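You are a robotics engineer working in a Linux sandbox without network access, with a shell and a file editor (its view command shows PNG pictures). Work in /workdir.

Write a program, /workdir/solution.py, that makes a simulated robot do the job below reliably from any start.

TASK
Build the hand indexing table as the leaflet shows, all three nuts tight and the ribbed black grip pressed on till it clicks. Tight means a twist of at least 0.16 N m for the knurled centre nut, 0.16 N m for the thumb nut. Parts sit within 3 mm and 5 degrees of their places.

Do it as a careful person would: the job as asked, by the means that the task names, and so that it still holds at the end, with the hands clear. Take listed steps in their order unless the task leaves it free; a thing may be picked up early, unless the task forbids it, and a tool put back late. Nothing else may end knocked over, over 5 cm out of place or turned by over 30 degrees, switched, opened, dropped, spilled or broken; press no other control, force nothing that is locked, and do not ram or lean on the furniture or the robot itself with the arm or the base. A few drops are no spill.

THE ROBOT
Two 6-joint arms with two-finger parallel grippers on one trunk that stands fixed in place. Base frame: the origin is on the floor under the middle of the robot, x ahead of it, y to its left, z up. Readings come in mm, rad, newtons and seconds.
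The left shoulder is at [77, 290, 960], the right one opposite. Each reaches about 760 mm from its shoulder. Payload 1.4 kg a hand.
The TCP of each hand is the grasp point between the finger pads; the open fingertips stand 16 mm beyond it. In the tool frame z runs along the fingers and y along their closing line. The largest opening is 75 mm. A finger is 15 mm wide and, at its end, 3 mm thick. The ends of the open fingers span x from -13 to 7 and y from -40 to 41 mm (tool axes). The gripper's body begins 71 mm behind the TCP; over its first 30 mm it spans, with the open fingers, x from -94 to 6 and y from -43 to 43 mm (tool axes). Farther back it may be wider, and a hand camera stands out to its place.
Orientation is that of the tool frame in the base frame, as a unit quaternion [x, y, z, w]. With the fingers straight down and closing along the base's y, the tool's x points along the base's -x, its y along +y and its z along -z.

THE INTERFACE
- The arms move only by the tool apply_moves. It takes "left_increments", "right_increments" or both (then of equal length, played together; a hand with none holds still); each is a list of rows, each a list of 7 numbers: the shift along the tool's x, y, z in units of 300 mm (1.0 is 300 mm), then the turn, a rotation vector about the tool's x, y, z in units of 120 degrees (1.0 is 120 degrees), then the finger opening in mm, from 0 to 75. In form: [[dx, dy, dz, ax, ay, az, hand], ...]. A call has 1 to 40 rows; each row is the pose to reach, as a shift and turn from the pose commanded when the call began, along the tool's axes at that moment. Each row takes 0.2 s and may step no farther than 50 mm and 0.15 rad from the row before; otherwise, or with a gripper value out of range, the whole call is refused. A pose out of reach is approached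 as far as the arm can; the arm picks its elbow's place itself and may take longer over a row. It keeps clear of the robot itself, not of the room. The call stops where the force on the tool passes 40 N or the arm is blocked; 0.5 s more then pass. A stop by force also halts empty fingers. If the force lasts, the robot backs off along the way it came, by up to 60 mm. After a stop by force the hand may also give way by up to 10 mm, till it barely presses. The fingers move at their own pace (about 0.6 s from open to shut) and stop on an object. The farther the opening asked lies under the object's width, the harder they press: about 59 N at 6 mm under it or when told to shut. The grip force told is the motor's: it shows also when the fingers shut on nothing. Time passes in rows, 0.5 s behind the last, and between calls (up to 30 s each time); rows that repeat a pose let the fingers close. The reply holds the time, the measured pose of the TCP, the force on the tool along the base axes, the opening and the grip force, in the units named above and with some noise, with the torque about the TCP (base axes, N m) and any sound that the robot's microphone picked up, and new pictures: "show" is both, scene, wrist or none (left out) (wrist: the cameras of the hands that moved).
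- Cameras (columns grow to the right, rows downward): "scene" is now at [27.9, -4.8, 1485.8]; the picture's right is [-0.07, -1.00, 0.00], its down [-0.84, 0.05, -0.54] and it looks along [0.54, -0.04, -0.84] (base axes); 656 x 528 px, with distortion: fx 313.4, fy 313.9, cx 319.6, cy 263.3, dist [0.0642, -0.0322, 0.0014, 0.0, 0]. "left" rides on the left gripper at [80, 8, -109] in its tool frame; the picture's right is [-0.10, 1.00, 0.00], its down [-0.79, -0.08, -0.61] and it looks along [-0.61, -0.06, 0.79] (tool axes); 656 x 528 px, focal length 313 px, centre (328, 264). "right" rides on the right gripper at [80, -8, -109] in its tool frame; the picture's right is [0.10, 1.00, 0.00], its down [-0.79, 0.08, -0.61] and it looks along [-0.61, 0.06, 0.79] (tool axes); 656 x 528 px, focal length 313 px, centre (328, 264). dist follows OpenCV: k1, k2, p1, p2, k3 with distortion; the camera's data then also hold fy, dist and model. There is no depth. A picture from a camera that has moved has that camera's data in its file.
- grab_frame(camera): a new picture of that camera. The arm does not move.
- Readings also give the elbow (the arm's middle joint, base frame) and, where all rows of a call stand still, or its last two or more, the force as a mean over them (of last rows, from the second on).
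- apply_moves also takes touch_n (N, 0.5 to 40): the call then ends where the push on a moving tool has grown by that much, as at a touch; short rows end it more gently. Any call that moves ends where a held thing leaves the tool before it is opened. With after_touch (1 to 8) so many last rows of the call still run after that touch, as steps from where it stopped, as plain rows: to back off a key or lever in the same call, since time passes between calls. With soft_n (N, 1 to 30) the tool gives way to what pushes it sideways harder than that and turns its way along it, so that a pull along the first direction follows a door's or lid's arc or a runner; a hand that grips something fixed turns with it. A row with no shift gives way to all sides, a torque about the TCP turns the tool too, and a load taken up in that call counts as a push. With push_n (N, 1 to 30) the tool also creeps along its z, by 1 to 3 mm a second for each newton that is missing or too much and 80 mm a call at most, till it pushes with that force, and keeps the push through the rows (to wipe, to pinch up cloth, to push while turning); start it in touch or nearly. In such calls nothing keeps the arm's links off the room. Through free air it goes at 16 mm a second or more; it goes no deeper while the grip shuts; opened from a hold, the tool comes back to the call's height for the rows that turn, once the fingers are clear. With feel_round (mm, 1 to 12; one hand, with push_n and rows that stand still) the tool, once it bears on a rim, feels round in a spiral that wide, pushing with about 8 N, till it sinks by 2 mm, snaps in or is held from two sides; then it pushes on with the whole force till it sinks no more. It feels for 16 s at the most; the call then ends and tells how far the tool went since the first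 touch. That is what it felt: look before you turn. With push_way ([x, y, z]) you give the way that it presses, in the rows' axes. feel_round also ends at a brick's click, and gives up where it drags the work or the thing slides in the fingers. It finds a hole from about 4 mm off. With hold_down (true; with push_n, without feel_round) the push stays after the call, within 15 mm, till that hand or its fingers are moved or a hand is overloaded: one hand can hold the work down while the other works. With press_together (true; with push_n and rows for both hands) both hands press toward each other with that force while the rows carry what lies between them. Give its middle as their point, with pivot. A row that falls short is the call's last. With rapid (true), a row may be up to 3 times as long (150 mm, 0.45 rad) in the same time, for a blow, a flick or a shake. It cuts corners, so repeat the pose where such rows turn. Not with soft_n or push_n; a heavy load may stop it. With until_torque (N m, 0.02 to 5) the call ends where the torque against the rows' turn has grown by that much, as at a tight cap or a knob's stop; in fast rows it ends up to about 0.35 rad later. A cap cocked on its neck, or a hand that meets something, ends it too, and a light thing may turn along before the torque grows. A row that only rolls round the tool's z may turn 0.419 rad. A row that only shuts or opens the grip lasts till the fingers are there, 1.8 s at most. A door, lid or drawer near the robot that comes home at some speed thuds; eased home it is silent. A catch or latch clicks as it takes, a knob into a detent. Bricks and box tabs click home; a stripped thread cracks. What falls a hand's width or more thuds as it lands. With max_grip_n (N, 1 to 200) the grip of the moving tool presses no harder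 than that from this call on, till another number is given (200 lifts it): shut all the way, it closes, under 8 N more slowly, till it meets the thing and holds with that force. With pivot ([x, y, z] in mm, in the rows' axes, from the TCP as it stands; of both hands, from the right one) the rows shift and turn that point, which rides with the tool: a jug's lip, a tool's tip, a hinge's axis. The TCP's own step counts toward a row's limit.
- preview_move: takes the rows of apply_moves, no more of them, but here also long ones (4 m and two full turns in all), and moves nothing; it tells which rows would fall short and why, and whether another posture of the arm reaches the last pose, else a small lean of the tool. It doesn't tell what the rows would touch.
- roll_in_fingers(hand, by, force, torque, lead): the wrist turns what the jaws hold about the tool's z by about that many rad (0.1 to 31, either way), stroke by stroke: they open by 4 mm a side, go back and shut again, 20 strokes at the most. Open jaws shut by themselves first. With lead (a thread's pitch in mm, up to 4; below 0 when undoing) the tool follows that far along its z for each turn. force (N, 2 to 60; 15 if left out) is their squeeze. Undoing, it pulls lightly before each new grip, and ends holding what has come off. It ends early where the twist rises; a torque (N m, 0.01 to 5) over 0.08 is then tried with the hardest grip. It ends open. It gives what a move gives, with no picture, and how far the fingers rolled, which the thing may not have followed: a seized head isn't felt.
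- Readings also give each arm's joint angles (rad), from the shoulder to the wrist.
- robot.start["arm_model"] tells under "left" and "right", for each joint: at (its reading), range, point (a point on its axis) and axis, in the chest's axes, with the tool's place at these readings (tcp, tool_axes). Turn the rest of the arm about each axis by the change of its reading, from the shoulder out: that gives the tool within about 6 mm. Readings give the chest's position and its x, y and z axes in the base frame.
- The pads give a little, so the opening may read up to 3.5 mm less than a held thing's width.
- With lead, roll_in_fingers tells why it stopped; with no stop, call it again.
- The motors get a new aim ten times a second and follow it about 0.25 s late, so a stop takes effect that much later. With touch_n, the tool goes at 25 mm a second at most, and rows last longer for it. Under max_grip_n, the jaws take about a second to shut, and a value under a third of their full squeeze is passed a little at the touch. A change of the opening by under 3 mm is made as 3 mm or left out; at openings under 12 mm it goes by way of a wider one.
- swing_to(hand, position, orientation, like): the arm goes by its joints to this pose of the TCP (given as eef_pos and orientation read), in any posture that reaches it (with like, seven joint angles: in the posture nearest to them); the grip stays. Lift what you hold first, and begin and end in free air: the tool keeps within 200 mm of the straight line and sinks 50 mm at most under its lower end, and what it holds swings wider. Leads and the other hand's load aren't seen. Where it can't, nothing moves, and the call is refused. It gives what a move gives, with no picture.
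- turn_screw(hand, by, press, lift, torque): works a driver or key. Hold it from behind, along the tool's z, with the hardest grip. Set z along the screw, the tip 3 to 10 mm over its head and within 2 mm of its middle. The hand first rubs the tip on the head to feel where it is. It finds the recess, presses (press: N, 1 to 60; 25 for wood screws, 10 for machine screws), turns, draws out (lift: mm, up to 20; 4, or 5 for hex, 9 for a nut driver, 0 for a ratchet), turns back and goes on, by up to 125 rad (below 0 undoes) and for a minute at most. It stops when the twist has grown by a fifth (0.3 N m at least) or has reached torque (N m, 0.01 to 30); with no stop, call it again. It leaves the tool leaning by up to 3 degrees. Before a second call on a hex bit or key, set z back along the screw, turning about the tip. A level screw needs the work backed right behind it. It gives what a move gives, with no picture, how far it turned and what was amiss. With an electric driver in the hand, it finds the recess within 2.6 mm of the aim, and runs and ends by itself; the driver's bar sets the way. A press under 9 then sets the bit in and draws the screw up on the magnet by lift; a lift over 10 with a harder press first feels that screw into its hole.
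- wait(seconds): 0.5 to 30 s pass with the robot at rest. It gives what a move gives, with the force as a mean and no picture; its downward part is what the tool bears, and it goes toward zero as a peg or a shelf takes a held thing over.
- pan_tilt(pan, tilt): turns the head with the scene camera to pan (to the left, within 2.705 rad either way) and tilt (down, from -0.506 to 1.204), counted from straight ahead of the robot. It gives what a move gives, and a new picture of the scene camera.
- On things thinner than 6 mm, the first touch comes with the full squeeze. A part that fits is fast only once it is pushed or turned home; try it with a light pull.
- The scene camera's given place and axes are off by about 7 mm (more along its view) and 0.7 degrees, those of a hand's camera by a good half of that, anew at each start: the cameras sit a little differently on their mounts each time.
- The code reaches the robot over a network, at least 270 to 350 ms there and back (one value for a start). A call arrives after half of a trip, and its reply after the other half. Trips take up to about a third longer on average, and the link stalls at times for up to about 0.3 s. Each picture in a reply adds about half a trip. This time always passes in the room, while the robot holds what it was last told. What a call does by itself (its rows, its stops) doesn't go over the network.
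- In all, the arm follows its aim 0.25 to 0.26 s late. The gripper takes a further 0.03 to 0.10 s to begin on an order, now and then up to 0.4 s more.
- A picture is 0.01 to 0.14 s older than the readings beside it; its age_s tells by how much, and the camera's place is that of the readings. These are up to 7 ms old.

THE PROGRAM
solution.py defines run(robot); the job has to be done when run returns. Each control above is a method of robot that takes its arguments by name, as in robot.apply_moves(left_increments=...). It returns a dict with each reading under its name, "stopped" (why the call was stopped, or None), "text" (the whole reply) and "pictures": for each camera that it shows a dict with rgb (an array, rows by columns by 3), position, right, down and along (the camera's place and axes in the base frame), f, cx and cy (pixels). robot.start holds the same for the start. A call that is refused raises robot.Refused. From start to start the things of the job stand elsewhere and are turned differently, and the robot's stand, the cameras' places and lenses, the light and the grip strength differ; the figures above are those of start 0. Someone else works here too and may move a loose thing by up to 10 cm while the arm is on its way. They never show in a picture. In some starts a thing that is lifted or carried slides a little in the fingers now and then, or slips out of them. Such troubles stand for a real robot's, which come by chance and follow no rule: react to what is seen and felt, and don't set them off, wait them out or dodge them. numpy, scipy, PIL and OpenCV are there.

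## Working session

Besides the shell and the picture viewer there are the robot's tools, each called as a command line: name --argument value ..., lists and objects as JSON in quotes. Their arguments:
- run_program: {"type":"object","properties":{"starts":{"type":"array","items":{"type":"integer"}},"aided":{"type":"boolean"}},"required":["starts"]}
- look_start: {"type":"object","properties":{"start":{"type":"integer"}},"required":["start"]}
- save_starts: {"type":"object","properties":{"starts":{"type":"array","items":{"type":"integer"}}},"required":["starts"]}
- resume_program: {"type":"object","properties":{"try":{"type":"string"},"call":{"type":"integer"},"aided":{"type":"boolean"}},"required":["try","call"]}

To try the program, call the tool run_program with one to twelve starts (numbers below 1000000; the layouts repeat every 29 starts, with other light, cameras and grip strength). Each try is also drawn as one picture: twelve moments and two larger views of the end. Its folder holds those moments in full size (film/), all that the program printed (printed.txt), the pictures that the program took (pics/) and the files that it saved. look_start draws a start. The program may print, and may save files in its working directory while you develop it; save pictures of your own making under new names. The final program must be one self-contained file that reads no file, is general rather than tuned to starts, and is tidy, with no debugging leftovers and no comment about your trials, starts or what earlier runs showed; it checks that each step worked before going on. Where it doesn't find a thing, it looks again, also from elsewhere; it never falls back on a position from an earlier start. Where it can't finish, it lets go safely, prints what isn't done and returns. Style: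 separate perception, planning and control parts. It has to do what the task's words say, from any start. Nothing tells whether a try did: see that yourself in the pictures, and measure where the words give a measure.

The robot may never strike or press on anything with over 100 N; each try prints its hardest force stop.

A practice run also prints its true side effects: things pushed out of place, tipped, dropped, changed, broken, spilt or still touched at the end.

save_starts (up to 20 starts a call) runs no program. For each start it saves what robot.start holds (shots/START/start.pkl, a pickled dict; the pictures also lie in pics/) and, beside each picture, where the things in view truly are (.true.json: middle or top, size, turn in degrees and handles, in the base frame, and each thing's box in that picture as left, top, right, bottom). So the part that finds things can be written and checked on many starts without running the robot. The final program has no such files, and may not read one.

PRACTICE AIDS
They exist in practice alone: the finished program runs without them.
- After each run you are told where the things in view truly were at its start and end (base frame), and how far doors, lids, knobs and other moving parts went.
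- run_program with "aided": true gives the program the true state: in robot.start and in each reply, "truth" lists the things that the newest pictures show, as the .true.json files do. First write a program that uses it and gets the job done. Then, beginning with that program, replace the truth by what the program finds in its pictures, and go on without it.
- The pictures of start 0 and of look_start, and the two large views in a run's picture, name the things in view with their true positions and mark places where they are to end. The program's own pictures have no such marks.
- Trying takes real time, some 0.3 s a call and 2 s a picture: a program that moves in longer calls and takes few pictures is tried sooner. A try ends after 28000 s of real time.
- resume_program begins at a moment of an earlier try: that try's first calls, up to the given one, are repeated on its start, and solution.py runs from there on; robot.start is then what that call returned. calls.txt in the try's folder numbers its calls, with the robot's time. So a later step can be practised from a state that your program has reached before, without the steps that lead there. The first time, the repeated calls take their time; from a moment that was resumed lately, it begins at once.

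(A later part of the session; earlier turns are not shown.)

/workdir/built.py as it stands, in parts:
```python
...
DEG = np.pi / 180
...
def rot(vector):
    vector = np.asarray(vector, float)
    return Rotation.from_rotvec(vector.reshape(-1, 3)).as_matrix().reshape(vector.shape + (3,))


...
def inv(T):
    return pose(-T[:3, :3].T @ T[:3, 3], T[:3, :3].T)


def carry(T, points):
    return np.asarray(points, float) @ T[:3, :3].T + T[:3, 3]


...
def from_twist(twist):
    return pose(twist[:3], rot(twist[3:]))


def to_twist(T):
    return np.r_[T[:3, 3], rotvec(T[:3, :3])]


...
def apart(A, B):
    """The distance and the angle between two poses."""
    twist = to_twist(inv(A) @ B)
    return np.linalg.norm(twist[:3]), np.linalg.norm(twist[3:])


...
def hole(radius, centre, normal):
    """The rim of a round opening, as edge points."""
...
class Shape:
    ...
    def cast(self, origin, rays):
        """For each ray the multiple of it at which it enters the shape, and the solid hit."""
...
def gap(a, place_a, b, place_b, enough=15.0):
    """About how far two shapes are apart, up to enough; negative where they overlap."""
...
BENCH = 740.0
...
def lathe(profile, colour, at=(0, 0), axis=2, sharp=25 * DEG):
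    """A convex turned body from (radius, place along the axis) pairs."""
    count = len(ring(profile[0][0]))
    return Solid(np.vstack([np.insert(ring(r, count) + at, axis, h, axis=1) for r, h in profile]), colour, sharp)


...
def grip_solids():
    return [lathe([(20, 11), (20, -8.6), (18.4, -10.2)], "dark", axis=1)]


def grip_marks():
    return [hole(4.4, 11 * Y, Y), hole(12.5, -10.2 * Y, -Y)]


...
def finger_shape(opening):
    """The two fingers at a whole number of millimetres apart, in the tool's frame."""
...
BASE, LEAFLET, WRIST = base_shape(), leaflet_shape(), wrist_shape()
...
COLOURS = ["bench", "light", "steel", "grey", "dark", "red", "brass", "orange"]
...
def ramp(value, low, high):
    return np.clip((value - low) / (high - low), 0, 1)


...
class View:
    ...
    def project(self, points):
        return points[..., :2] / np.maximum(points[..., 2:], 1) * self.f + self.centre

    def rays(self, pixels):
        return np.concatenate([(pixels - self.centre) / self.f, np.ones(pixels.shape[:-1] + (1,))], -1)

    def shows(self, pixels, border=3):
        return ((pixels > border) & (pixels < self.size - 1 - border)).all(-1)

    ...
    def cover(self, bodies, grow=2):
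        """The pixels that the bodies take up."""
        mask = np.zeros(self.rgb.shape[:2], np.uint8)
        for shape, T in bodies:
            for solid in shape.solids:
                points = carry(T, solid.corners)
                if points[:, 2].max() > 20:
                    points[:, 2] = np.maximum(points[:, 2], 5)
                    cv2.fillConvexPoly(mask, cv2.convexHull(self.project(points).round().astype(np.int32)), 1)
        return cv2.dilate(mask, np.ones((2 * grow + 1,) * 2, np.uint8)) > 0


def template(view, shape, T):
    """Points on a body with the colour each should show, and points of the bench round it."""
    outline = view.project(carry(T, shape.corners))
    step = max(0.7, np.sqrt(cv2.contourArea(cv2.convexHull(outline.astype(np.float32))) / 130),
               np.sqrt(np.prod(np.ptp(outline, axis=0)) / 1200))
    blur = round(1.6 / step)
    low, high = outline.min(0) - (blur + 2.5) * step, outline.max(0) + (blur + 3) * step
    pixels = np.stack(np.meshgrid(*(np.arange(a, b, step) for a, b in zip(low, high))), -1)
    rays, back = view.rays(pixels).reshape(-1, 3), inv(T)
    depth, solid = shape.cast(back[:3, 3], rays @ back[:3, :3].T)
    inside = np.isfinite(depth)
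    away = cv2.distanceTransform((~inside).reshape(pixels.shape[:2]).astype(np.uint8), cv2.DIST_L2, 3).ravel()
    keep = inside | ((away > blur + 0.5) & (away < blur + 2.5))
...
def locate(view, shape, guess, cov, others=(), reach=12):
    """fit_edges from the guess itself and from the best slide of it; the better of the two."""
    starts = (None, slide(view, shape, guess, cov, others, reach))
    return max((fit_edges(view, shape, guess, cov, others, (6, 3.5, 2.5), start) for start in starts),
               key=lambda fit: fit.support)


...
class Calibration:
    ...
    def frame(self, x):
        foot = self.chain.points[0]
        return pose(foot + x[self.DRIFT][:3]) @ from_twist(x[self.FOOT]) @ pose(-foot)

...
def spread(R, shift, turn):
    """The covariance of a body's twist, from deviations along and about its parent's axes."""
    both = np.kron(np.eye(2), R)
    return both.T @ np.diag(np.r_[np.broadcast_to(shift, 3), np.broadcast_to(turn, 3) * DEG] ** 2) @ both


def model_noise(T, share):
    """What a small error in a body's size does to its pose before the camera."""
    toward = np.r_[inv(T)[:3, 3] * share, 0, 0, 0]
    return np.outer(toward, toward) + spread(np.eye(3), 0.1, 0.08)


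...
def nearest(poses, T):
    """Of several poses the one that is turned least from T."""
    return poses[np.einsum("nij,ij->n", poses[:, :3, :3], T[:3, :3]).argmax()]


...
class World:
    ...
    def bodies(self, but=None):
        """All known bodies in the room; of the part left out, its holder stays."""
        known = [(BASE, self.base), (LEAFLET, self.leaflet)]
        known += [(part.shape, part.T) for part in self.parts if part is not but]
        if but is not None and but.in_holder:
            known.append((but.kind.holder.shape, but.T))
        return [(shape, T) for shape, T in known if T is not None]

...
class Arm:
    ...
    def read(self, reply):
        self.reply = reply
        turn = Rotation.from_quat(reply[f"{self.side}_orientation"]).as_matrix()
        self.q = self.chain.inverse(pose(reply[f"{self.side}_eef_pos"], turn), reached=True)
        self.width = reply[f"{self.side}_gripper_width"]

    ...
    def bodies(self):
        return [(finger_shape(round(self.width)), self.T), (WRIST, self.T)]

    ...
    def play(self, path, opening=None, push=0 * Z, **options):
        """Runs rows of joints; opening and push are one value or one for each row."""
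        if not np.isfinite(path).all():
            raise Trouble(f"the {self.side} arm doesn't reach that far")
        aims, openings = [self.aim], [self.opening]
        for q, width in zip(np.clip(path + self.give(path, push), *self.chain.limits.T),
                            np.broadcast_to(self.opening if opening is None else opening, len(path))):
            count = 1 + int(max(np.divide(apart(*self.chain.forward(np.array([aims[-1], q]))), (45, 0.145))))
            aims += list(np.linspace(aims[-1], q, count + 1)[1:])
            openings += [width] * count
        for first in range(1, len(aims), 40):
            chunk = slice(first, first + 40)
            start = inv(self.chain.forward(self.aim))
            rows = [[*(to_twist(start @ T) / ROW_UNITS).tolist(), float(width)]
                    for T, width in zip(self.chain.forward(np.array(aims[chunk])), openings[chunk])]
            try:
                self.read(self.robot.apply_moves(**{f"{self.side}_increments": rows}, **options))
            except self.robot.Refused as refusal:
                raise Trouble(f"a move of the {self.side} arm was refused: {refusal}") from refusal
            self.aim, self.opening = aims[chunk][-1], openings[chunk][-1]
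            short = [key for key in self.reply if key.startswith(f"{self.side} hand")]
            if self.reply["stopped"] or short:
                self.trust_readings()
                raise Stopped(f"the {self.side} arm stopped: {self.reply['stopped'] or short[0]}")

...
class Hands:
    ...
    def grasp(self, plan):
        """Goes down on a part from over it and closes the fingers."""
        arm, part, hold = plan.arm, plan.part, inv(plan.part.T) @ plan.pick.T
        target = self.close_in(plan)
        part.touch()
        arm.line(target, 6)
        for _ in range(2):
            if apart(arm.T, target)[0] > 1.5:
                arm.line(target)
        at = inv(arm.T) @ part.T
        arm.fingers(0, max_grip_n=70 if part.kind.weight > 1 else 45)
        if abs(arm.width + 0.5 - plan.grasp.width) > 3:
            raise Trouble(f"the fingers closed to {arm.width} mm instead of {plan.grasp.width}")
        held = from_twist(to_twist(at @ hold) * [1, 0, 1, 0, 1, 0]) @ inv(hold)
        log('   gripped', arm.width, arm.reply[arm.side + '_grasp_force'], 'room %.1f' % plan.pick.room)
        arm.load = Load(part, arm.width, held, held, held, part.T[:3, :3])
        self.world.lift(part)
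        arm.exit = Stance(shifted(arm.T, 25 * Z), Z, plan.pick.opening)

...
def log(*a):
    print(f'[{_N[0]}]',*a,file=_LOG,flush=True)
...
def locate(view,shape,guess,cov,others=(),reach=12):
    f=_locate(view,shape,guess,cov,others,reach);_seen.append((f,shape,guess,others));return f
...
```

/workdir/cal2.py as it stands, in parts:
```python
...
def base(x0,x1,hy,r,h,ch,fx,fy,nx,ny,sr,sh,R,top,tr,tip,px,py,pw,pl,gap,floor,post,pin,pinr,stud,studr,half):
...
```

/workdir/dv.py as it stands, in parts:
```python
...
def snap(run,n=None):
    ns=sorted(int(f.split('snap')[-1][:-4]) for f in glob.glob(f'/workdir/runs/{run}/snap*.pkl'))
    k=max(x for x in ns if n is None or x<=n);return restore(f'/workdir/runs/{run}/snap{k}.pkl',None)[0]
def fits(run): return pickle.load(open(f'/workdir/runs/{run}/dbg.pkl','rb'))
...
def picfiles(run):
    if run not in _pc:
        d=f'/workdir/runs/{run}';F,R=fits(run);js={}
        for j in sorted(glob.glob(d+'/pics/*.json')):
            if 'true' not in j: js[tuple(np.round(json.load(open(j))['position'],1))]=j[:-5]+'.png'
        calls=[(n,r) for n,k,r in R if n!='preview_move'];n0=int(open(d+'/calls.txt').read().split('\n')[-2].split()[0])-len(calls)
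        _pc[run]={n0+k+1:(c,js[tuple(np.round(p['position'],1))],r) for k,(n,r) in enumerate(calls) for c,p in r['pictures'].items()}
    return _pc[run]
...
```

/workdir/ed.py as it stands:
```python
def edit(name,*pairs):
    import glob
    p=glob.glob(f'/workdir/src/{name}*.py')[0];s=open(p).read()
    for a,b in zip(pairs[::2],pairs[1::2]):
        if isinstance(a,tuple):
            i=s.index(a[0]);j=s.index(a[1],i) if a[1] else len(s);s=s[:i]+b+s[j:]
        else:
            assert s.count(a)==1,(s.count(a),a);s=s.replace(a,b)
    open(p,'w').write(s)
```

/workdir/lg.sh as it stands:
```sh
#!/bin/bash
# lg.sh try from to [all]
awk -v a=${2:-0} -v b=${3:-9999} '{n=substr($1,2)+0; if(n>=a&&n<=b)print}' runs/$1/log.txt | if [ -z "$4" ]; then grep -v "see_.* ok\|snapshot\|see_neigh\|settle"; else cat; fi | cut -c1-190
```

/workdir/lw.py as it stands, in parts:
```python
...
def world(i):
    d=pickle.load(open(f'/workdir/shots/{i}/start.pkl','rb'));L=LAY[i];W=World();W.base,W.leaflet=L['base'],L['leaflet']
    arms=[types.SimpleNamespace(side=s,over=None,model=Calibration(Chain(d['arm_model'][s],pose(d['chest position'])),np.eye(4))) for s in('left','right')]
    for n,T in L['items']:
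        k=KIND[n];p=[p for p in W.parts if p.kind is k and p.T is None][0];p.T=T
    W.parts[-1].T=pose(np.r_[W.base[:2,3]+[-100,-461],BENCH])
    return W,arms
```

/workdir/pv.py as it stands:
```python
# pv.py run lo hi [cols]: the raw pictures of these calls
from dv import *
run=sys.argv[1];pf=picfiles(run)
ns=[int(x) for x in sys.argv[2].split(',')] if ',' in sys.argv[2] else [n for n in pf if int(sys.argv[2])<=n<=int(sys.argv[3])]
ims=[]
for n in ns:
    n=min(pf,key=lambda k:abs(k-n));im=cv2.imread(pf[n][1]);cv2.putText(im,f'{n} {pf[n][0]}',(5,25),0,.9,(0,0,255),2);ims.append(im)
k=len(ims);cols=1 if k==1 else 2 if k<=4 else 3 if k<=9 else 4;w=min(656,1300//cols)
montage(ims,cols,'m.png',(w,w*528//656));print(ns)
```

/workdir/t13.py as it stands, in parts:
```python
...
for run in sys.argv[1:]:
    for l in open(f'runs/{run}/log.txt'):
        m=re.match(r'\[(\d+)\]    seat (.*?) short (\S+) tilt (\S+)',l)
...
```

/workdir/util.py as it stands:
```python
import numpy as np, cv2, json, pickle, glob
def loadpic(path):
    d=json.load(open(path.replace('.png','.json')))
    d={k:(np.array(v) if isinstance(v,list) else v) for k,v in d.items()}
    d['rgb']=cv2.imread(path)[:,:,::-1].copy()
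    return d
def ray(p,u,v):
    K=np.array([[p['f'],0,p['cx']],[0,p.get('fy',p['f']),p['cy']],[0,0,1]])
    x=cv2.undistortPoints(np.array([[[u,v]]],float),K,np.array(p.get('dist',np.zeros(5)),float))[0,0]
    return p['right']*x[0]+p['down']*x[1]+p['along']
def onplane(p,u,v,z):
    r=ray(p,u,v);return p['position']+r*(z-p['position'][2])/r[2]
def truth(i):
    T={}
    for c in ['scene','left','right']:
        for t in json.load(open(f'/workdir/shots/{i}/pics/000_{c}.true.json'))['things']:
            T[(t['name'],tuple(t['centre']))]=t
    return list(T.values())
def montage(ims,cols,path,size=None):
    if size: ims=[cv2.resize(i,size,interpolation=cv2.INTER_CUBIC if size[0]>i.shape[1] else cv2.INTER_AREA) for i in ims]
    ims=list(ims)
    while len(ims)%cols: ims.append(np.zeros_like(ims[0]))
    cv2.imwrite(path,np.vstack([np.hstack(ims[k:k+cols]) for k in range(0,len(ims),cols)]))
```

```bash
cd /workdir && export OMP_NUM_THREADS=1 OPENBLAS_NUM_THREADS=1; cat src/e_arm_model.py | sed -n 60,135p; cat > t20.py <<'E'
from dv import *
for s in (101,102,103,104,105,106,107,108,109):
    run=f'035_start{s}';J=snap(run);F,R=fits(run);L=open(f'runs/{run}/log.txt').read().split('\n')
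    l=[x for x in L if '   stroke ' in x][-1];n0=int(l[1:l.index(']')]);side=l.split()[2];arm=J.hands.arms[side=='right']
    calls=[(n,k,r) for n,k,r in R if n!='preview_move'];zs=[];ze=[]
    for i,(n,k,r) in enumerate(calls[n0+4:]):
        if n=='apply_moves' and side+'_increments' in k:
            arm.read(r);z=carry(arm.T,finger_shape(round(arm.width)).corners)[:,2].min()-BENCH-87
            nxt=calls[n0+4+i+1][1] if n0+5+i<len(calls) else {}
            if 'max_grip_n' in nxt: zs.append(z)
            if 'max_grip_n' in k: ze.append(z)
    print(s,l[l.index('stroke'):][:26],'\n  start',np.array(zs).round(1),'\n  end  ',np.array(ze).round(1))
E
python3 t20.py
```

```text
        links = self.links(q)
        at = (links[5] @ self.tool @ np.r_[point, 1])[..., :3]
        return np.stack([((np.cross(at - (link @ np.r_[pivot, 1])[..., :3], force) / 1000 + moment)
                          * (link[..., :3, :3] @ axis)).sum(-1)
                         for link, pivot, axis in zip(links, self.points, self.axes)], -1)

    def wrist_load(self, q):
        """The torque that the hand's weight puts on the two wrist joints."""
        return self.torques(q, [-44, 0, -90], -Z) * [0, 0, 0, 11, 7, 0]


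class Calibration:
    """A Kalman filter over one arm's errors; drift takes up what the others don't explain."""

    MOUNT, OFFSET, SAG, FOOT, DRIFT = (slice(k, k + 6) for k in range(0, 30, 6))

    def __init__(self, chain, mount):
        self.chain, self.nominal_mount = chain, mount
        self.x, self.sigma = np.zeros(30), np.zeros(30)
        self.x[self.SAG] = np.array([0, 0, 0, 0.4, 0.9, 0]) * DEG
        self.sigma[self.MOUNT] = np.r_[3, 3, 4, np.full(3, 0.3 * DEG)]
        self.sigma[self.OFFSET] = np.array([1.5, 1, 1, 3, 3, 3]) * DEG
        self.sigma[self.SAG] = np.array([0, 0, 0, 0.25, 0.5, 0]) * DEG
        self.sigma[self.FOOT] = np.r_[20, 20, 6, np.array([1, 1, 2]) * DEG]
        self.sigma[self.DRIFT] = np.r_[0.9, 0.9, 0.6, np.full(3, 0.12 * DEG)]
        self.P, self.last = np.diag(self.sigma ** 2), chain.at

    def frame(self, x):
        foot = self.chain.points[0]
        return pose(foot + x[self.DRIFT][:3]) @ from_twist(x[self.FOOT]) @ pose(-foot)

    def joint_errors(self, q, x):
        return x[self.OFFSET] + x[self.SAG] * self.chain.wrist_load(q)

    def tool(self, q, x=None):
        """The tool's true pose in the room at these joint readings."""
        x = self.x if x is None else x
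        return self.frame(x) @ self.chain.forward(q + self.joint_errors(q, x)) @ pose(R=rot(x[self.DRIFT][3:]))

    def joints(self, T):
        """The joint readings at which the tool truly has these poses."""
        q = self.chain.inverse(inv(self.frame(self.x)) @ T @ pose(R=rot(-self.x[self.DRIFT][3:])))
        return q - self.joint_errors(np.nan_to_num(q) - self.x[self.OFFSET], self.x)

    def mount(self, x=None):
        return self.nominal_mount @ from_twist((self.x if x is None else x)[self.MOUNT])

    def camera(self, q, x=None):
        return self.tool(q, x) @ self.mount(x)

    def moved_to(self, q):
        keep = np.ones(30)
        keep[self.DRIFT] = 0.8 * np.exp(-np.abs(q - self.last).max() / (30 * DEG))
        self.x *= keep
        self.P = self.P * np.outer(keep, keep) + np.diag((1 - keep ** 2) * self.sigma ** 2)
        self.last = q

    def expect(self, seen, noise):
        """The pose seen(x) that a body should have before the camera, its covariance and gradient."""
        T, H = seen(self.x), np.zeros((6, 30))
        for k in np.flatnonzero(self.sigma):
            step = 1e-3 * self.sigma[k]
            H[:, k] = to_twist(inv(T) @ seen(self.x + step * np.eye(30)[k])) / step
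        return T, H @ self.P @ H.T + noise, H

    def learn(self, expected, fit):
        T, cov, H = expected
        gain, surprise = self.P @ H.T @ np.linalg.inv(cov), to_twist(inv(T) @ fit.T)
        self.x = self.x + gain @ surprise
        if np.linalg.norm(surprise[:3]) < 12:  # a larger step is too far from linear to gain certainty from
            self.P = self.P - gain @ (cov - fit.cov) @ gain.T
101 stroke left 21 0.640000000 
  start [2.8 2.8 3.3 3.9 2.9 3.2 2.5 2.8 3.3 3.6 4.  3.  2.9] 
  end   [3.1 2.2 2.7 3.4 0.9 2.3 2.8 2.5 4.  2.7 3.6 4.1 2.4]
102 stroke left 27 0.040000000 
  start [3.4 3.8 2.5 2.6 3.8 3.1 3.7 3.4 3.1 3.6 2. ] 
  end   [2.9 4.  4.  3.2 2.9 3.7 3.2 2.9 2.7 3.2 1.4]
103 stroke left 25 0.36 
  start [1.4 0.7 0.  1.7 3.3 1.  0.9 0.6 1.8 0.3 0.4 1.2] 
  end   [ 0.6  0.3  0.1 -0.3  0.4  0.5  0.3  0.4 -0.2 -0.1 -0.3  0.2]
104 stroke left 27 0.160000000 
  start [1.2 5.2 3.5 4.1 3.4 4.5 4.9 4.6 4.9 3.1 7.4] 
  end   [2.5 3.6 3.4 3.8 4.8 4.  4.7 4.1 3.  3.  6.8]
105 stroke left 21 1.0 
  start [4.3 3.9 3.9 4.2 4.6 3.5 4.1 3.7 3.4 4.7 3.3 3.8 5.2] 
  end   [3.3 1.9 4.5 3.6 3.4 4.4 3.3 4.  3.9 3.3 2.9 4.6 4.9]
106 stroke left 27 0.160000000 
  start [3.8 2.7 2.7 4.2 3.7 2.5 3.1 3.5 2.1 1.8 0.5] 
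  end   [1.  2.1 0.4 0.8 1.9 0.9 1.7 1.7 0.8 1.4 0.1]
107 stroke left 25 0.36 
  start [4.  3.9 4.5 3.4 4.4 4.2 3.3 4.4 4.3 4.2 6.2] 
  end   [0.9 1.6 0.6 2.8 2.4 1.6 1.3 3.7 3.5 3.2 5.7]
108 stroke left 27 0.160000000 
  start [5.5 5.3 5.1 4.7 4.8 4.6 6.8 5.7 5.5 5.6 8.1] 
  end   [4.5 4.3 3.5 3.1 3.6 3.2 5.8 3.9 2.6 5.7 9.2]
109 stroke left 21 1.0 
  start [2.3 1.1 3.  1.4 1.4 2.4 2.1 1.3 2.6 2.8 2.  1.4 1.6 3.5] 
  end   [0.6 0.5 2.8 1.8 2.  1.4 2.  0.7 0.9 0.4 1.8 1.2 0.8 2.5]
```

```bash
cd /workdir && export OMP_NUM_THREADS=1 OPENBLAS_NUM_THREADS=1; cat > t21.py <<'E'
from dv import *
run='035_start111';J=snap(run);F,R=fits(run);calls=[(n,k,r) for n,k,r in R if n!='preview_move']
for i,(n,k,r) in enumerate(calls):
    if r.get('stopped') and 'blocked' in r['stopped']:
        for j in (i-3,i-2,i-1,i):
            r=calls[j][2];print(j+1,calls[j][0],list(calls[j][1])[:1],r['right_eef_pos'],r['right_elbow'],r['right_joint angles'],r['right_wrist_force'],r['left_eef_pos'])
print(J.world.leaflet[:3,3],J.world.base[:3,3])
E
python3 t21.py; ./lg.sh 035_start111 256 266 all | cut -c1-150;  python3 pv.py 035_start111 206,208,210,260,262,266
```

```text
[256] see_base right base ok sup [0.79] n 440 d [ 0.26  0.31  0.78  0.17  0.02 -0.1 ] cam moved [0.14 0.06 0.03] 0.1s
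[256] see_part right worm shaft NO sup [0.06 0.17] n 164 d [ 0.94 -2.46  0.09  0.02  0.   -0.93] cam moved [0. 0. 0.] 0.5s
[257]   travel right 1 off 2.7
[258] see_base right base ok sup [0.66] n 941 d [-0.66 -0.3  -0.5  -0.    0.09  0.09] cam moved [-0.01  0.47  0.07] 0.3s
[258] see_part right worm shaft NO sup [0.08] n 322 d [ 5.37 -5.92  0.48 -0.13  0.   -1.17] cam moved [0. 0. 0.] 1.4s
[258] TROUBLE it isn't to be found
[259]   travel right 1 off 5.6
[260] see_base right base ok sup [0.69] n 854 d [-0.29  0.66  0.42  0.12  0.01  0.07] cam moved [ 0.05 -0.29 -0.06] 0.2s
[260] see_part right worm shaft NO sup [0.21 0.23] n 297 d [12.04 -0.7   0.92 -0.02 -0.    1.5 ] cam moved [0. 0. 0.] 0.8s
[261]   travel right 1 off 1.1
[263] apply_moves {'stopped': 'stopped in row 21 (right hand): the arm was blocked; the commanded pose is now the measured one'}
[263] TROUBLE the right arm stopped: stopped in row 21 (right hand): the arm was blocked; the commanded pose is now the measured one
[266]   travel right 1 off 9.9
[206, 208, 210, 260, 262, 266]Traceback (most recent call last):
  File "/workdir/t21.py", line 6, in <module>
    r=calls[j][2];print(j+1,calls[j][0],list(calls[j][1])[:1],r['right_eef_pos'],r['right_elbow'],r['right_joint angles'],r['right_wrist_force'],r['left_eef_pos'])
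                                                              ~^^^^^^^^^^^^^^^^^
KeyError: 'right_eef_pos'
```

View /workdir/m.png

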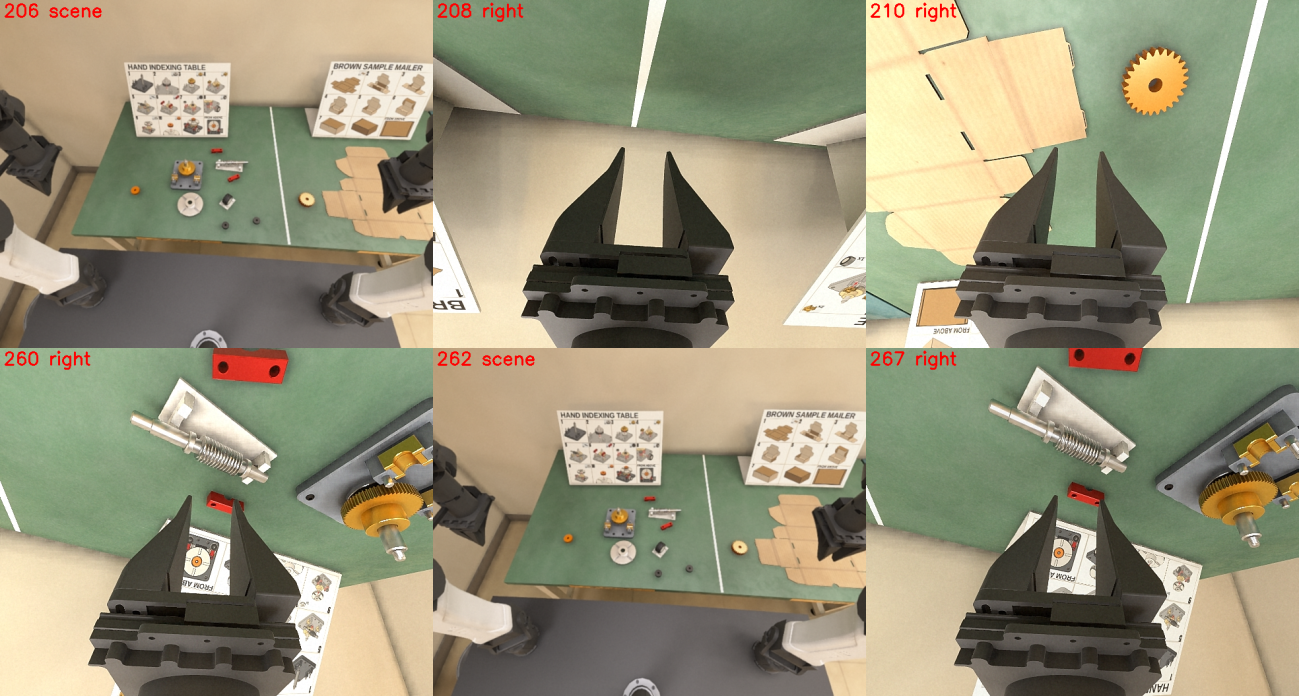

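```bash
cd /workdir && export OMP_NUM_THREADS=1 OPENBLAS_NUM_THREADS=1; cat > t21.py <<'E'
from dv import *
run='035_start111';J=snap(run);F,R=fits(run);calls=[(n,k,r) for n,k,r in R if n!='preview_move']
for i,(n,k,r) in enumerate(calls):
    if r.get('stopped') and 'blocked' in r['stopped']:
        for j in (i-2,i,i+1):
            r=calls[j][2]
            if 'right_eef_pos' in r: print(j+1,calls[j][0],len(calls[j][1].get('right_increments',[])),r['right_eef_pos'],r['right_elbow'],r['right_joint angles'],r['right_wrist_force'],r['left_eef_pos'],r.get('heard'))
print(J.world.leaflet[:3,3],J.world.base[:3,3]); print(J.hands.arms[1].chain.limits)
E
python3 t21.py; grep -h -A3 "mailer\|leaflet" shots/*/pics/*scene.true.json 2>/dev/null | head -0; python3 - <<'E'
import json,glob
for f in sorted(glob.glob('/workdir/shots/*/pics/*scene*.true.json')+glob.glob('/workdir/shots/*/*scene*.true.json'))[:29]:
    t=json.load(open(f));t=t if isinstance(t,list) else t.get('things',t)
    g=[x for x in t if 'sample gear' in str(x)];l=[x for x in t if 'leaflet' in str(x.get('name',''))]
    if g: print([(x['name'],np_:=[round(a-b) for a,b in zip(x['middle'],g[0]['middle'])],x.get('size'),x.get('turn')) for x in l])
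E
```

```text
261 apply_moves 20 [266.2, -444.3, 999.4] [68.9, -305.1, 1224.0] [-0.531, -0.037, 0.0, 1.773, 1.29, 1.571, -0.475] [0.4, -0.1, 0.4] [262.6, 433.8, 998.9] None
263 apply_moves 21 [748.9, -250.2, 815.4] [333.0, -282.0, 1033.9] [0.066, 1.286, 0.0, 0.691, 0.222, 1.559, 0.054] [-2.2, -0.3, -0.3] [262.9, 434.0, 999.3] None
264 apply_moves 4 [751.8, -250.1, 820.7] [333.0, -282.0, 1033.9] [0.066, 1.286, 0.0, 0.677, 0.222, 1.559, 0.056] [-1.7, -0.6, -0.5] [262.9, 433.9, 999.3] None
534 apply_moves 9 [422.7, -415.4, 839.0] [212.0, -350.9, 1184.0] [-0.321, 0.56, 0.0, 1.66, 0.785, 1.552, 0.038] [-1.0, 0.9, 1.1] [261.7, 433.6, 995.6] None
536 apply_moves 15 [761.8, -244.7, 847.7] [332.0, -280.0, 1036.2] [0.072, 1.278, 0.0, 0.627, 0.229, 1.557, 0.059] [-3.1, 0.3, 0.1] [261.9, 433.5, 995.6] None
537 apply_moves 4 [762.2, -244.8, 848.6] [332.2, -281.0, 1036.1] [0.072, 1.278, 0.0, 0.625, 0.229, 1.557, 0.059] [-2.3, 0.0, -0.5] [261.9, 433.5, 995.7] None
[698.57 170.31 740.  ] [500.63 123.54 740.  ]
[[-2.58  3.02]
 [-1.54  2.06]
 [ 0.03  3.05]
 [-1.54  1.54]
 [ 0.03  3.11]
 [-2.06  2.06]]
[]Traceback (most recent call last):
  File "<stdin>", line 5, in <module>
KeyError: 'middle'
```

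```bash
cd /workdir && export OMP_NUM_THREADS=1 OPENBLAS_NUM_THREADS=1; sed -n 1,60p src/e_arm_model.py; cat > t22.py <<'E'
import glob,pickle,numpy as np
from dv import *
out=[]
for d in sorted(glob.glob('runs/03[0345]*')):
    try: F,R=fits(d[5:])
    except Exception as e: continue
    q=[(r[s+'_joint angles'],r[s+'_eef_pos']) for n,k,r in R for s in('left','right') if s+'_joint angles' in r]
    q.sort(key=lambda e:-e[0][1]);out.append((q[0][0][1],d[5:],q[0]))
for o in sorted(out)[::-1][:9]: print(o)
E
python3 t22.py; f=$(ls shots/*/pics/*scene*.true.json | head -1); python3 -c "
import json,sys
t=json.load(open('$f'));print([x for x in t if 'leaflet' in x['name'] or 'gear' in x['name']])"
```

```text
# ======================================================================================
# Perception II: where a hand truly is, given its joints. Pictures of known things
# correct the joints' readings, their sag, the shoulder's place and the camera's mount.
# ======================================================================================

class Chain:
    """An arm's kinematics: a turning foot, three parallel joints and a two-joint wrist."""

    def __init__(self, model, chest):
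        active = np.any(model["axis"], axis=1)
        self.at, self.limits = np.array(model["at"])[active], np.array(model["range"])[active]
        self.points = carry(chest, np.array(model["point"])[active])
        self.axes = unit(np.array(model["axis"])[active] @ chest[:3, :3].T)
        self.tool = chest @ pose(model["tcp"], Rotation.from_matrix(np.transpose(model["tool_axes"])).as_matrix())
        self.wrist = self.points[5] + self.axes[5] * (self.axes[5] @ (self.points[4] - self.points[5]))
        self.crook = angle_about(self.axes[1], *np.diff(self.points[1:4], axis=0))

    def links(self, q):
        T, links = np.eye(4), []
        for k in range(6):
            T = T @ spin(self.axes[k], q[..., k] - self.at[k], self.points[k])
            links.append(T)
        return links

    def forward(self, q):
        return self.links(q)[-1] @ self.tool

    def inverse(self, T, reached=False):
        """The joints for tool poses; NaN where the arm is too short, unless it is known to have reached them."""
        (foot, shoulder, elbow, pitch), (up, n, _, _, yaw, roll) = self.points[:4], self.axes
        motion = T @ inv(self.tool)
        first = angle_about(up, self.wrist - foot, (motion @ np.r_[self.wrist, 1])[..., :3] - foot)
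        motion = spin(up, -first, foot) @ motion
        R, wrist = motion[..., :3, :3], (motion @ np.r_[self.wrist, 1])[..., :3]
        new_roll = R @ roll
        new_yaw = unit(np.cross(n, new_roll)) * np.sign(yaw @ np.cross(n, roll))
        total = angle_about(n, yaw, new_yaw)
        bend = rot(np.multiply.outer(total, n))
        fifth = angle_about(new_yaw, bend @ roll, new_roll)
        sixth = angle_about(new_roll, new_yaw, R @ yaw)
        reach = wrist - bend @ (self.wrist - pitch) - shoulder
        upper, fore = elbow - shoulder, pitch - elbow
        cosine = ((reach ** 2).sum(-1) - upper @ upper - fore @ fore) / (2 * np.sqrt((upper @ upper) * (fore @ fore)))
        third = np.arccos(np.clip(cosine, -1, 1)) - self.crook
        second = angle_about(n, upper + rot(np.multiply.outer(third, n)) @ fore, reach)
        q = self.at + np.stack([first, second, third, total - second - third, fifth, sixth], -1)
        middle = self.limits.mean(1)
        return np.where(reached | (np.abs(cosine)[..., None] < 1), middle + wrap(q - middle), np.nan)

    def slack(self, q):
        """How far the tightest joint is from its limit, or the elbow from straight; negative out of reach."""
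        limit = np.minimum(q - self.limits[:, 0], self.limits[:, 1] - q).min(-1)
        stretch = 3.4 * (1 - np.cos((q[..., 2] - self.at[2] + self.crook) / 2))
        return np.nan_to_num(np.minimum(limit, stretch), nan=-1)

    def torques(self, q, point, force, moment=(0, 0, 0)):
        """The joint torques in N m that go with a force at a point of the tool and a moment."""
        links = self.links(q)
(1.592, '030_start70', ([0.195, 1.592, 0.0, 0.517, 0.002, 1.504, 1.497], [762.2, -104.4, 756.4]))
(1.401, '033_start35', ([0.024, 1.401, 0.0, 0.539, 0.147, 1.607, -0.028], [777.7, -289.9, 815.3]))
(1.351, '035_start111', ([0.935, 1.351, 0.0, 0.82, 0.225, 2.213, -0.934], [531.1, -123.3, 773.9]))
(1.349, '035_start108', ([0.204, 1.349, 0.0, 0.602, 0.848, 0.988, -0.956], [616.8, 122.3, 754.9]))
(1.33, '033_start29', ([0.377, 1.33, 0.0, 0.667, 0.517, 1.216, -0.422], [631.1, -29.9, 761.5]))
(1.325, '033_start33', ([0.042, 1.325, 0.0, 0.653, 0.668, 1.522, -0.028], [659.5, -268.2, 750.1]))
(1.307, '033_start31', ([0.51, 1.307, 0.0, 0.635, 0.747, 1.841, 0.471], [590.8, 32.5, 762.4]))
(1.304, '030_start62', ([0.035, 1.304, 0.0, 0.7, 0.63, 1.504, -0.04], [659.9, -270.2, 750.2]))
(1.302, '033_start62', ([0.037, 1.302, 0.0, 0.721, 0.625, 1.511, -0.037], [655.5, -269.7, 744.7]))Traceback (most recent call last):
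  File "<string>", line 3, in <module>
    t=json.load(open('shots/0/pics/000_scene.true.json'));print([x for x in t if 'leaflet' in x['name'] or 'gear' in x['name']])
                                                                                              ~^^^^^^^^
TypeError: string indices must be integers, not 'str'
```

```bash
cd /workdir && export OMP_NUM_THREADS=1 OPENBLAS_NUM_THREADS=1; cat > src/f_x_hunt.py <<'E'


# ======================================================================================
# Perception IV: a part that has fallen may lie in any way, and on other things
# ======================================================================================

Shot = namedtuple("Shot", "view others depth gain")


class Hunt:
    """Looks for one lost part in a few pictures together."""

    def __init__(self, part, world):
        self.part, self.shape, self.world, self.shots = part, part.shape, world, []
        self.size = np.ptp(self.shape.corners, axis=0)

    def add(self, view, others):
        """Takes in a picture, with the known bodies in its camera's frame."""
        depth, explained = view.backdrop(others)
        gain = view.colours[..., [COLOURS.index(colour) for colour in set(self.shape.colours)]].max(-1) - explained
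        wide = 0.8 * np.median(self.size) * view.f / (1.2 * (view.T[2, 3] - BENCH))
        gain = cv2.GaussianBlur(gain, (0, 0), 1.0) - np.maximum(cv2.GaussianBlur(gain, (0, 0), wide), 0)
        self.shots.append(Shot(view, others, depth, gain))

    def gains(self, points):
        """How much better than the known things the part would explain the colours at points in the room: -1 to 1."""
        total = 0
        for view, _, depth, gain in self.shots:
            ahead = carry(inv(view.T), points)
            pixels = view.project(ahead)
            u, v = np.moveaxis(np.clip(pixels + 0.5, 0, view.size - 1).astype(int), -1, 0)
            total = total + gain[v, u] * (view.shows(pixels) & (depth[v, u] > ahead[..., 2] - 5))
        return total / len(self.shots)

    @cached_property
    def points(self):
        """Points spread through the part, most of them just under its edges."""
        random, probes = np.random.default_rng(0), self.shape.probes
        a, b = probes[random.integers(len(probes), size=(2, 600))]
        points = a + (b - a) * (0.02 + 0.5 * random.random((600, 1)) ** 3)
        return points[self.shape.distance(points) < 0][:100]

    def guesses(self, centre, radius, count):
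        """(score, pose) at which the part's colours suit the pictures, bred from so many random ones; best first."""
        random, middle = np.random.default_rng(0), self.shape.middle
        places = np.mgrid[-radius:radius:4, -radius:radius:4, 6:100:8].reshape(3, -1).T + [*centre[:2], BENCH]
        places = places[self.world.on_bench(places)]
        weights = np.maximum(self.gains(places), 0) ** 3 * np.exp((BENCH - places[:, 2]) / 40)
        if not weights.any():
            return []
        at = places[random.choice(len(places), count, p=weights / weights.sum())]
        R, rows = Rotation.random(count, random).as_matrix(), np.arange(count)
        for scale in np.geomspace(1, 0.12, 28):
            steps = scale * random.standard_normal((2, count, 12, 3)) * (np.arange(12) > 0)[:, None]
            turned, moved = rot(0.5 * steps[0]) @ R[:, None], at[:, None] + 0.16 * self.size.max() * steps[1]
            points = (self.points - middle) @ turned.transpose(0, 1, 3, 2)
            lowest = BENCH + 0.5 - points[..., 2].min(-1)
            moved[..., 2] = np.maximum(moved[..., 2], lowest)
            scores = self.gains(points + moved[:, :, None]).mean(-1) - 0.002 * (moved[..., 2] - lowest)
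            R, at, score = (values[rows, scores.argmax(1)] for values in (turned, moved, scores))
        return [(score[k], pose(at[k] - R[k] @ middle, R[k])) for k in np.argsort(-score)]

    def spots(self, centre, radius):
        """A few points round a centre at which something unknown like the part shows."""
        found = []
        for score, T in self.guesses(centre, radius, 300):
            point = carry(T, self.shape.middle)
            if score > 0.2 and all(np.linalg.norm((point - other)[:2]) > self.size.max() for other in found):
                found.append(point)
        return found[:3]

    def refine(self, T, shift, turn):
        """A pose that is uncertain by some mm and degrees, fitted to the edges of all pictures; and these fits."""
        cov, fits = spread(np.eye(3), shift, turn), []
        for view, others, _, _ in self.shots:
            guess = inv(view.T) @ T
            both = cov + model_noise(guess, 0.006) + spread(np.eye(3), 0.9, 0.6)
            fits.append(locate(view, self.shape, guess, both, others, 4))
            gain = cov @ np.linalg.inv(both)
            T = T @ from_twist(gain @ to_twist(inv(guess) @ fits[-1].T))
            cov = cov - gain @ (both - fits[-1].cov) @ gain.T
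        return T, fits

    def merit(self, T, fits):
        """About how many edges a pose explains; none unless it is clear in two pictures and free of other things."""
        clear = [fit.count > 40 and fit.support > 0.33 * self.part.kind.crispness for fit in fits]
        sunk = min(gap(self.shape, T, *body) for body in self.world.bodies(self.part))
        if sum(clear) < 2 or min(sunk, carry(T, self.shape.corners)[:, 2].min() - BENCH) < -4:
            return 0
        colour = ramp(self.gains(carry(T, self.points)).mean(), 0.02, 0.35)
        return colour * sum((fit.support - 0.15) * fit.count for fit in fits)

    def pose(self, spot, likely=()):
        """The pose near a spot that suits all pictures best, or None; likely ones are tried besides the guesses."""
        def distinct(poses, count):
            kept = []
            for T in poses:
                twins = (nearest(T @ self.part.alike, other) @ centre for other in kept)
                if len(kept) < count and all(np.any(np.greater(apart(twin, other @ centre), (5, 14 * DEG)))
                                             for twin, other in zip(twins, kept)):
                    kept.append(T)
            return kept

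        centre, guesses = pose(self.shape.middle), self.guesses(spot, 25 + self.size.max() / 3, 400)
        starts = distinct([T for score, T in guesses if score > max(0.1, 0.6 * guesses[0][0])], 50) + list(likely)
        rough = sorted((self.refine(T, 3, 10) for T in starts), key=lambda found: -self.merit(*found))
        exact = [self.refine(self.refine(T, 2, 6)[0], 0.7, 2) for T in distinct([T for T, _ in rough], 8)]
        best = max(exact, key=lambda found: self.merit(*found), default=None)
        log('   hunt', [round(float(s), 2) for s, _ in guesses[:1]], len(starts), [(round(float(self.merit(*e))), [round(float(f.support), 2) for f in e[1]]) for e in sorted(exact, key=lambda e: -self.merit(*e))[:3]])
        return best[0] if best and self.merit(*best) > 25 else None
E
cat > e2.py <<'E'
from ed import edit
edit('c','''        return cv2.dilate(mask, np.ones((2 * grow + 1,) * 2, np.uint8)) > 0
''','''        return cv2.dilate(mask, np.ones((2 * grow + 1,) * 2, np.uint8)) > 0

    def backdrop(self, bodies):
        """For each pixel how far off the nearest body is, and how well its colour, or else the bench's, shows there."""
        depth, explained = np.full(self.rgb.shape[:2], np.inf), self.colours[..., 0].copy()
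        for shape, T in bodies:
            back, colours = inv(T), np.array([COLOURS.index(colour) for colour in shape.colours])
            for pixels in np.array_split(np.argwhere(self.cover([(shape, T)], 0)), 30):
                distance, solid = shape.cast(back[:3, 3], self.rays(pixels[:, ::-1]) @ back[:3, :3].T)
                nearer = distance < depth[tuple(pixels.T)]
                v, u = pixels[nearer].T
                depth[v, u] = distance[nearer]
                explained[v, u] = 1 if shape is LEAFLET else self.colours[v, u, colours[solid[nearer]]]
        return depth, explained
''')
edit('b','''    return [lathe([(20, 11), (20, -8.6), (18.4, -10.2)], "dark", axis=1)]


def grip_marks():
    return [hole(4.4, 11 * Y, Y), hole(12.5, -10.2 * Y, -Y)]
''','''    return [lathe([(20, 11), (20, -8.6), (18.4, -10.2)], "dark", axis=1)]


def grip_marks():
    return [hole(4.4, 11 * Y, Y), hole(12.5, -10.2 * Y, -Y)]
''')
import glob,os
os.rename('src/f_x_hunt.py','src/fx_hunt.py')
E
python3 e2.py; sed -i 's/glob.glob(f.\/workdir\/src\/{name}\*.py.)\[0\]/sorted(glob.glob(f"\/workdir\/src\/{name}_*.py"))[0]/' ed.py; cat ed.py | head -4; ls src; python3 - <<'E'
import glob;print(sorted(glob.glob('/workdir/src/*.py')))
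E
echo src/*.py
```

```text
def edit(name,*pairs):
    import glob
    p=sorted(glob.glob(f"/workdir/src/{name}_*.py"))[0];s=open(p).read()
    for a,b in zip(pairs[::2],pairs[1::2]):
a_geometry.py
b_models.py
c_vision.py
d_parts.py
e_arm_model.py
f_world.py
fx_hunt.py
g_planning.py
h_control.py
i_skills.py
j_job.py
['/workdir/src/a_geometry.py', '/workdir/src/b_models.py', '/workdir/src/c_vision.py', '/workdir/src/d_parts.py', '/workdir/src/e_arm_model.py', '/workdir/src/f_world.py', '/workdir/src/fx_hunt.py', '/workdir/src/g_planning.py', '/workdir/src/h_control.py', '/workdir/src/i_skills.py', '/workdir/src/j_job.py']
src/a_geometry.py src/b_models.py src/c_vision.py src/d_parts.py src/e_arm_model.py src/f_world.py src/fx_hunt.py src/g_planning.py src/h_control.py src/i_skills.py src/j_job.py
```

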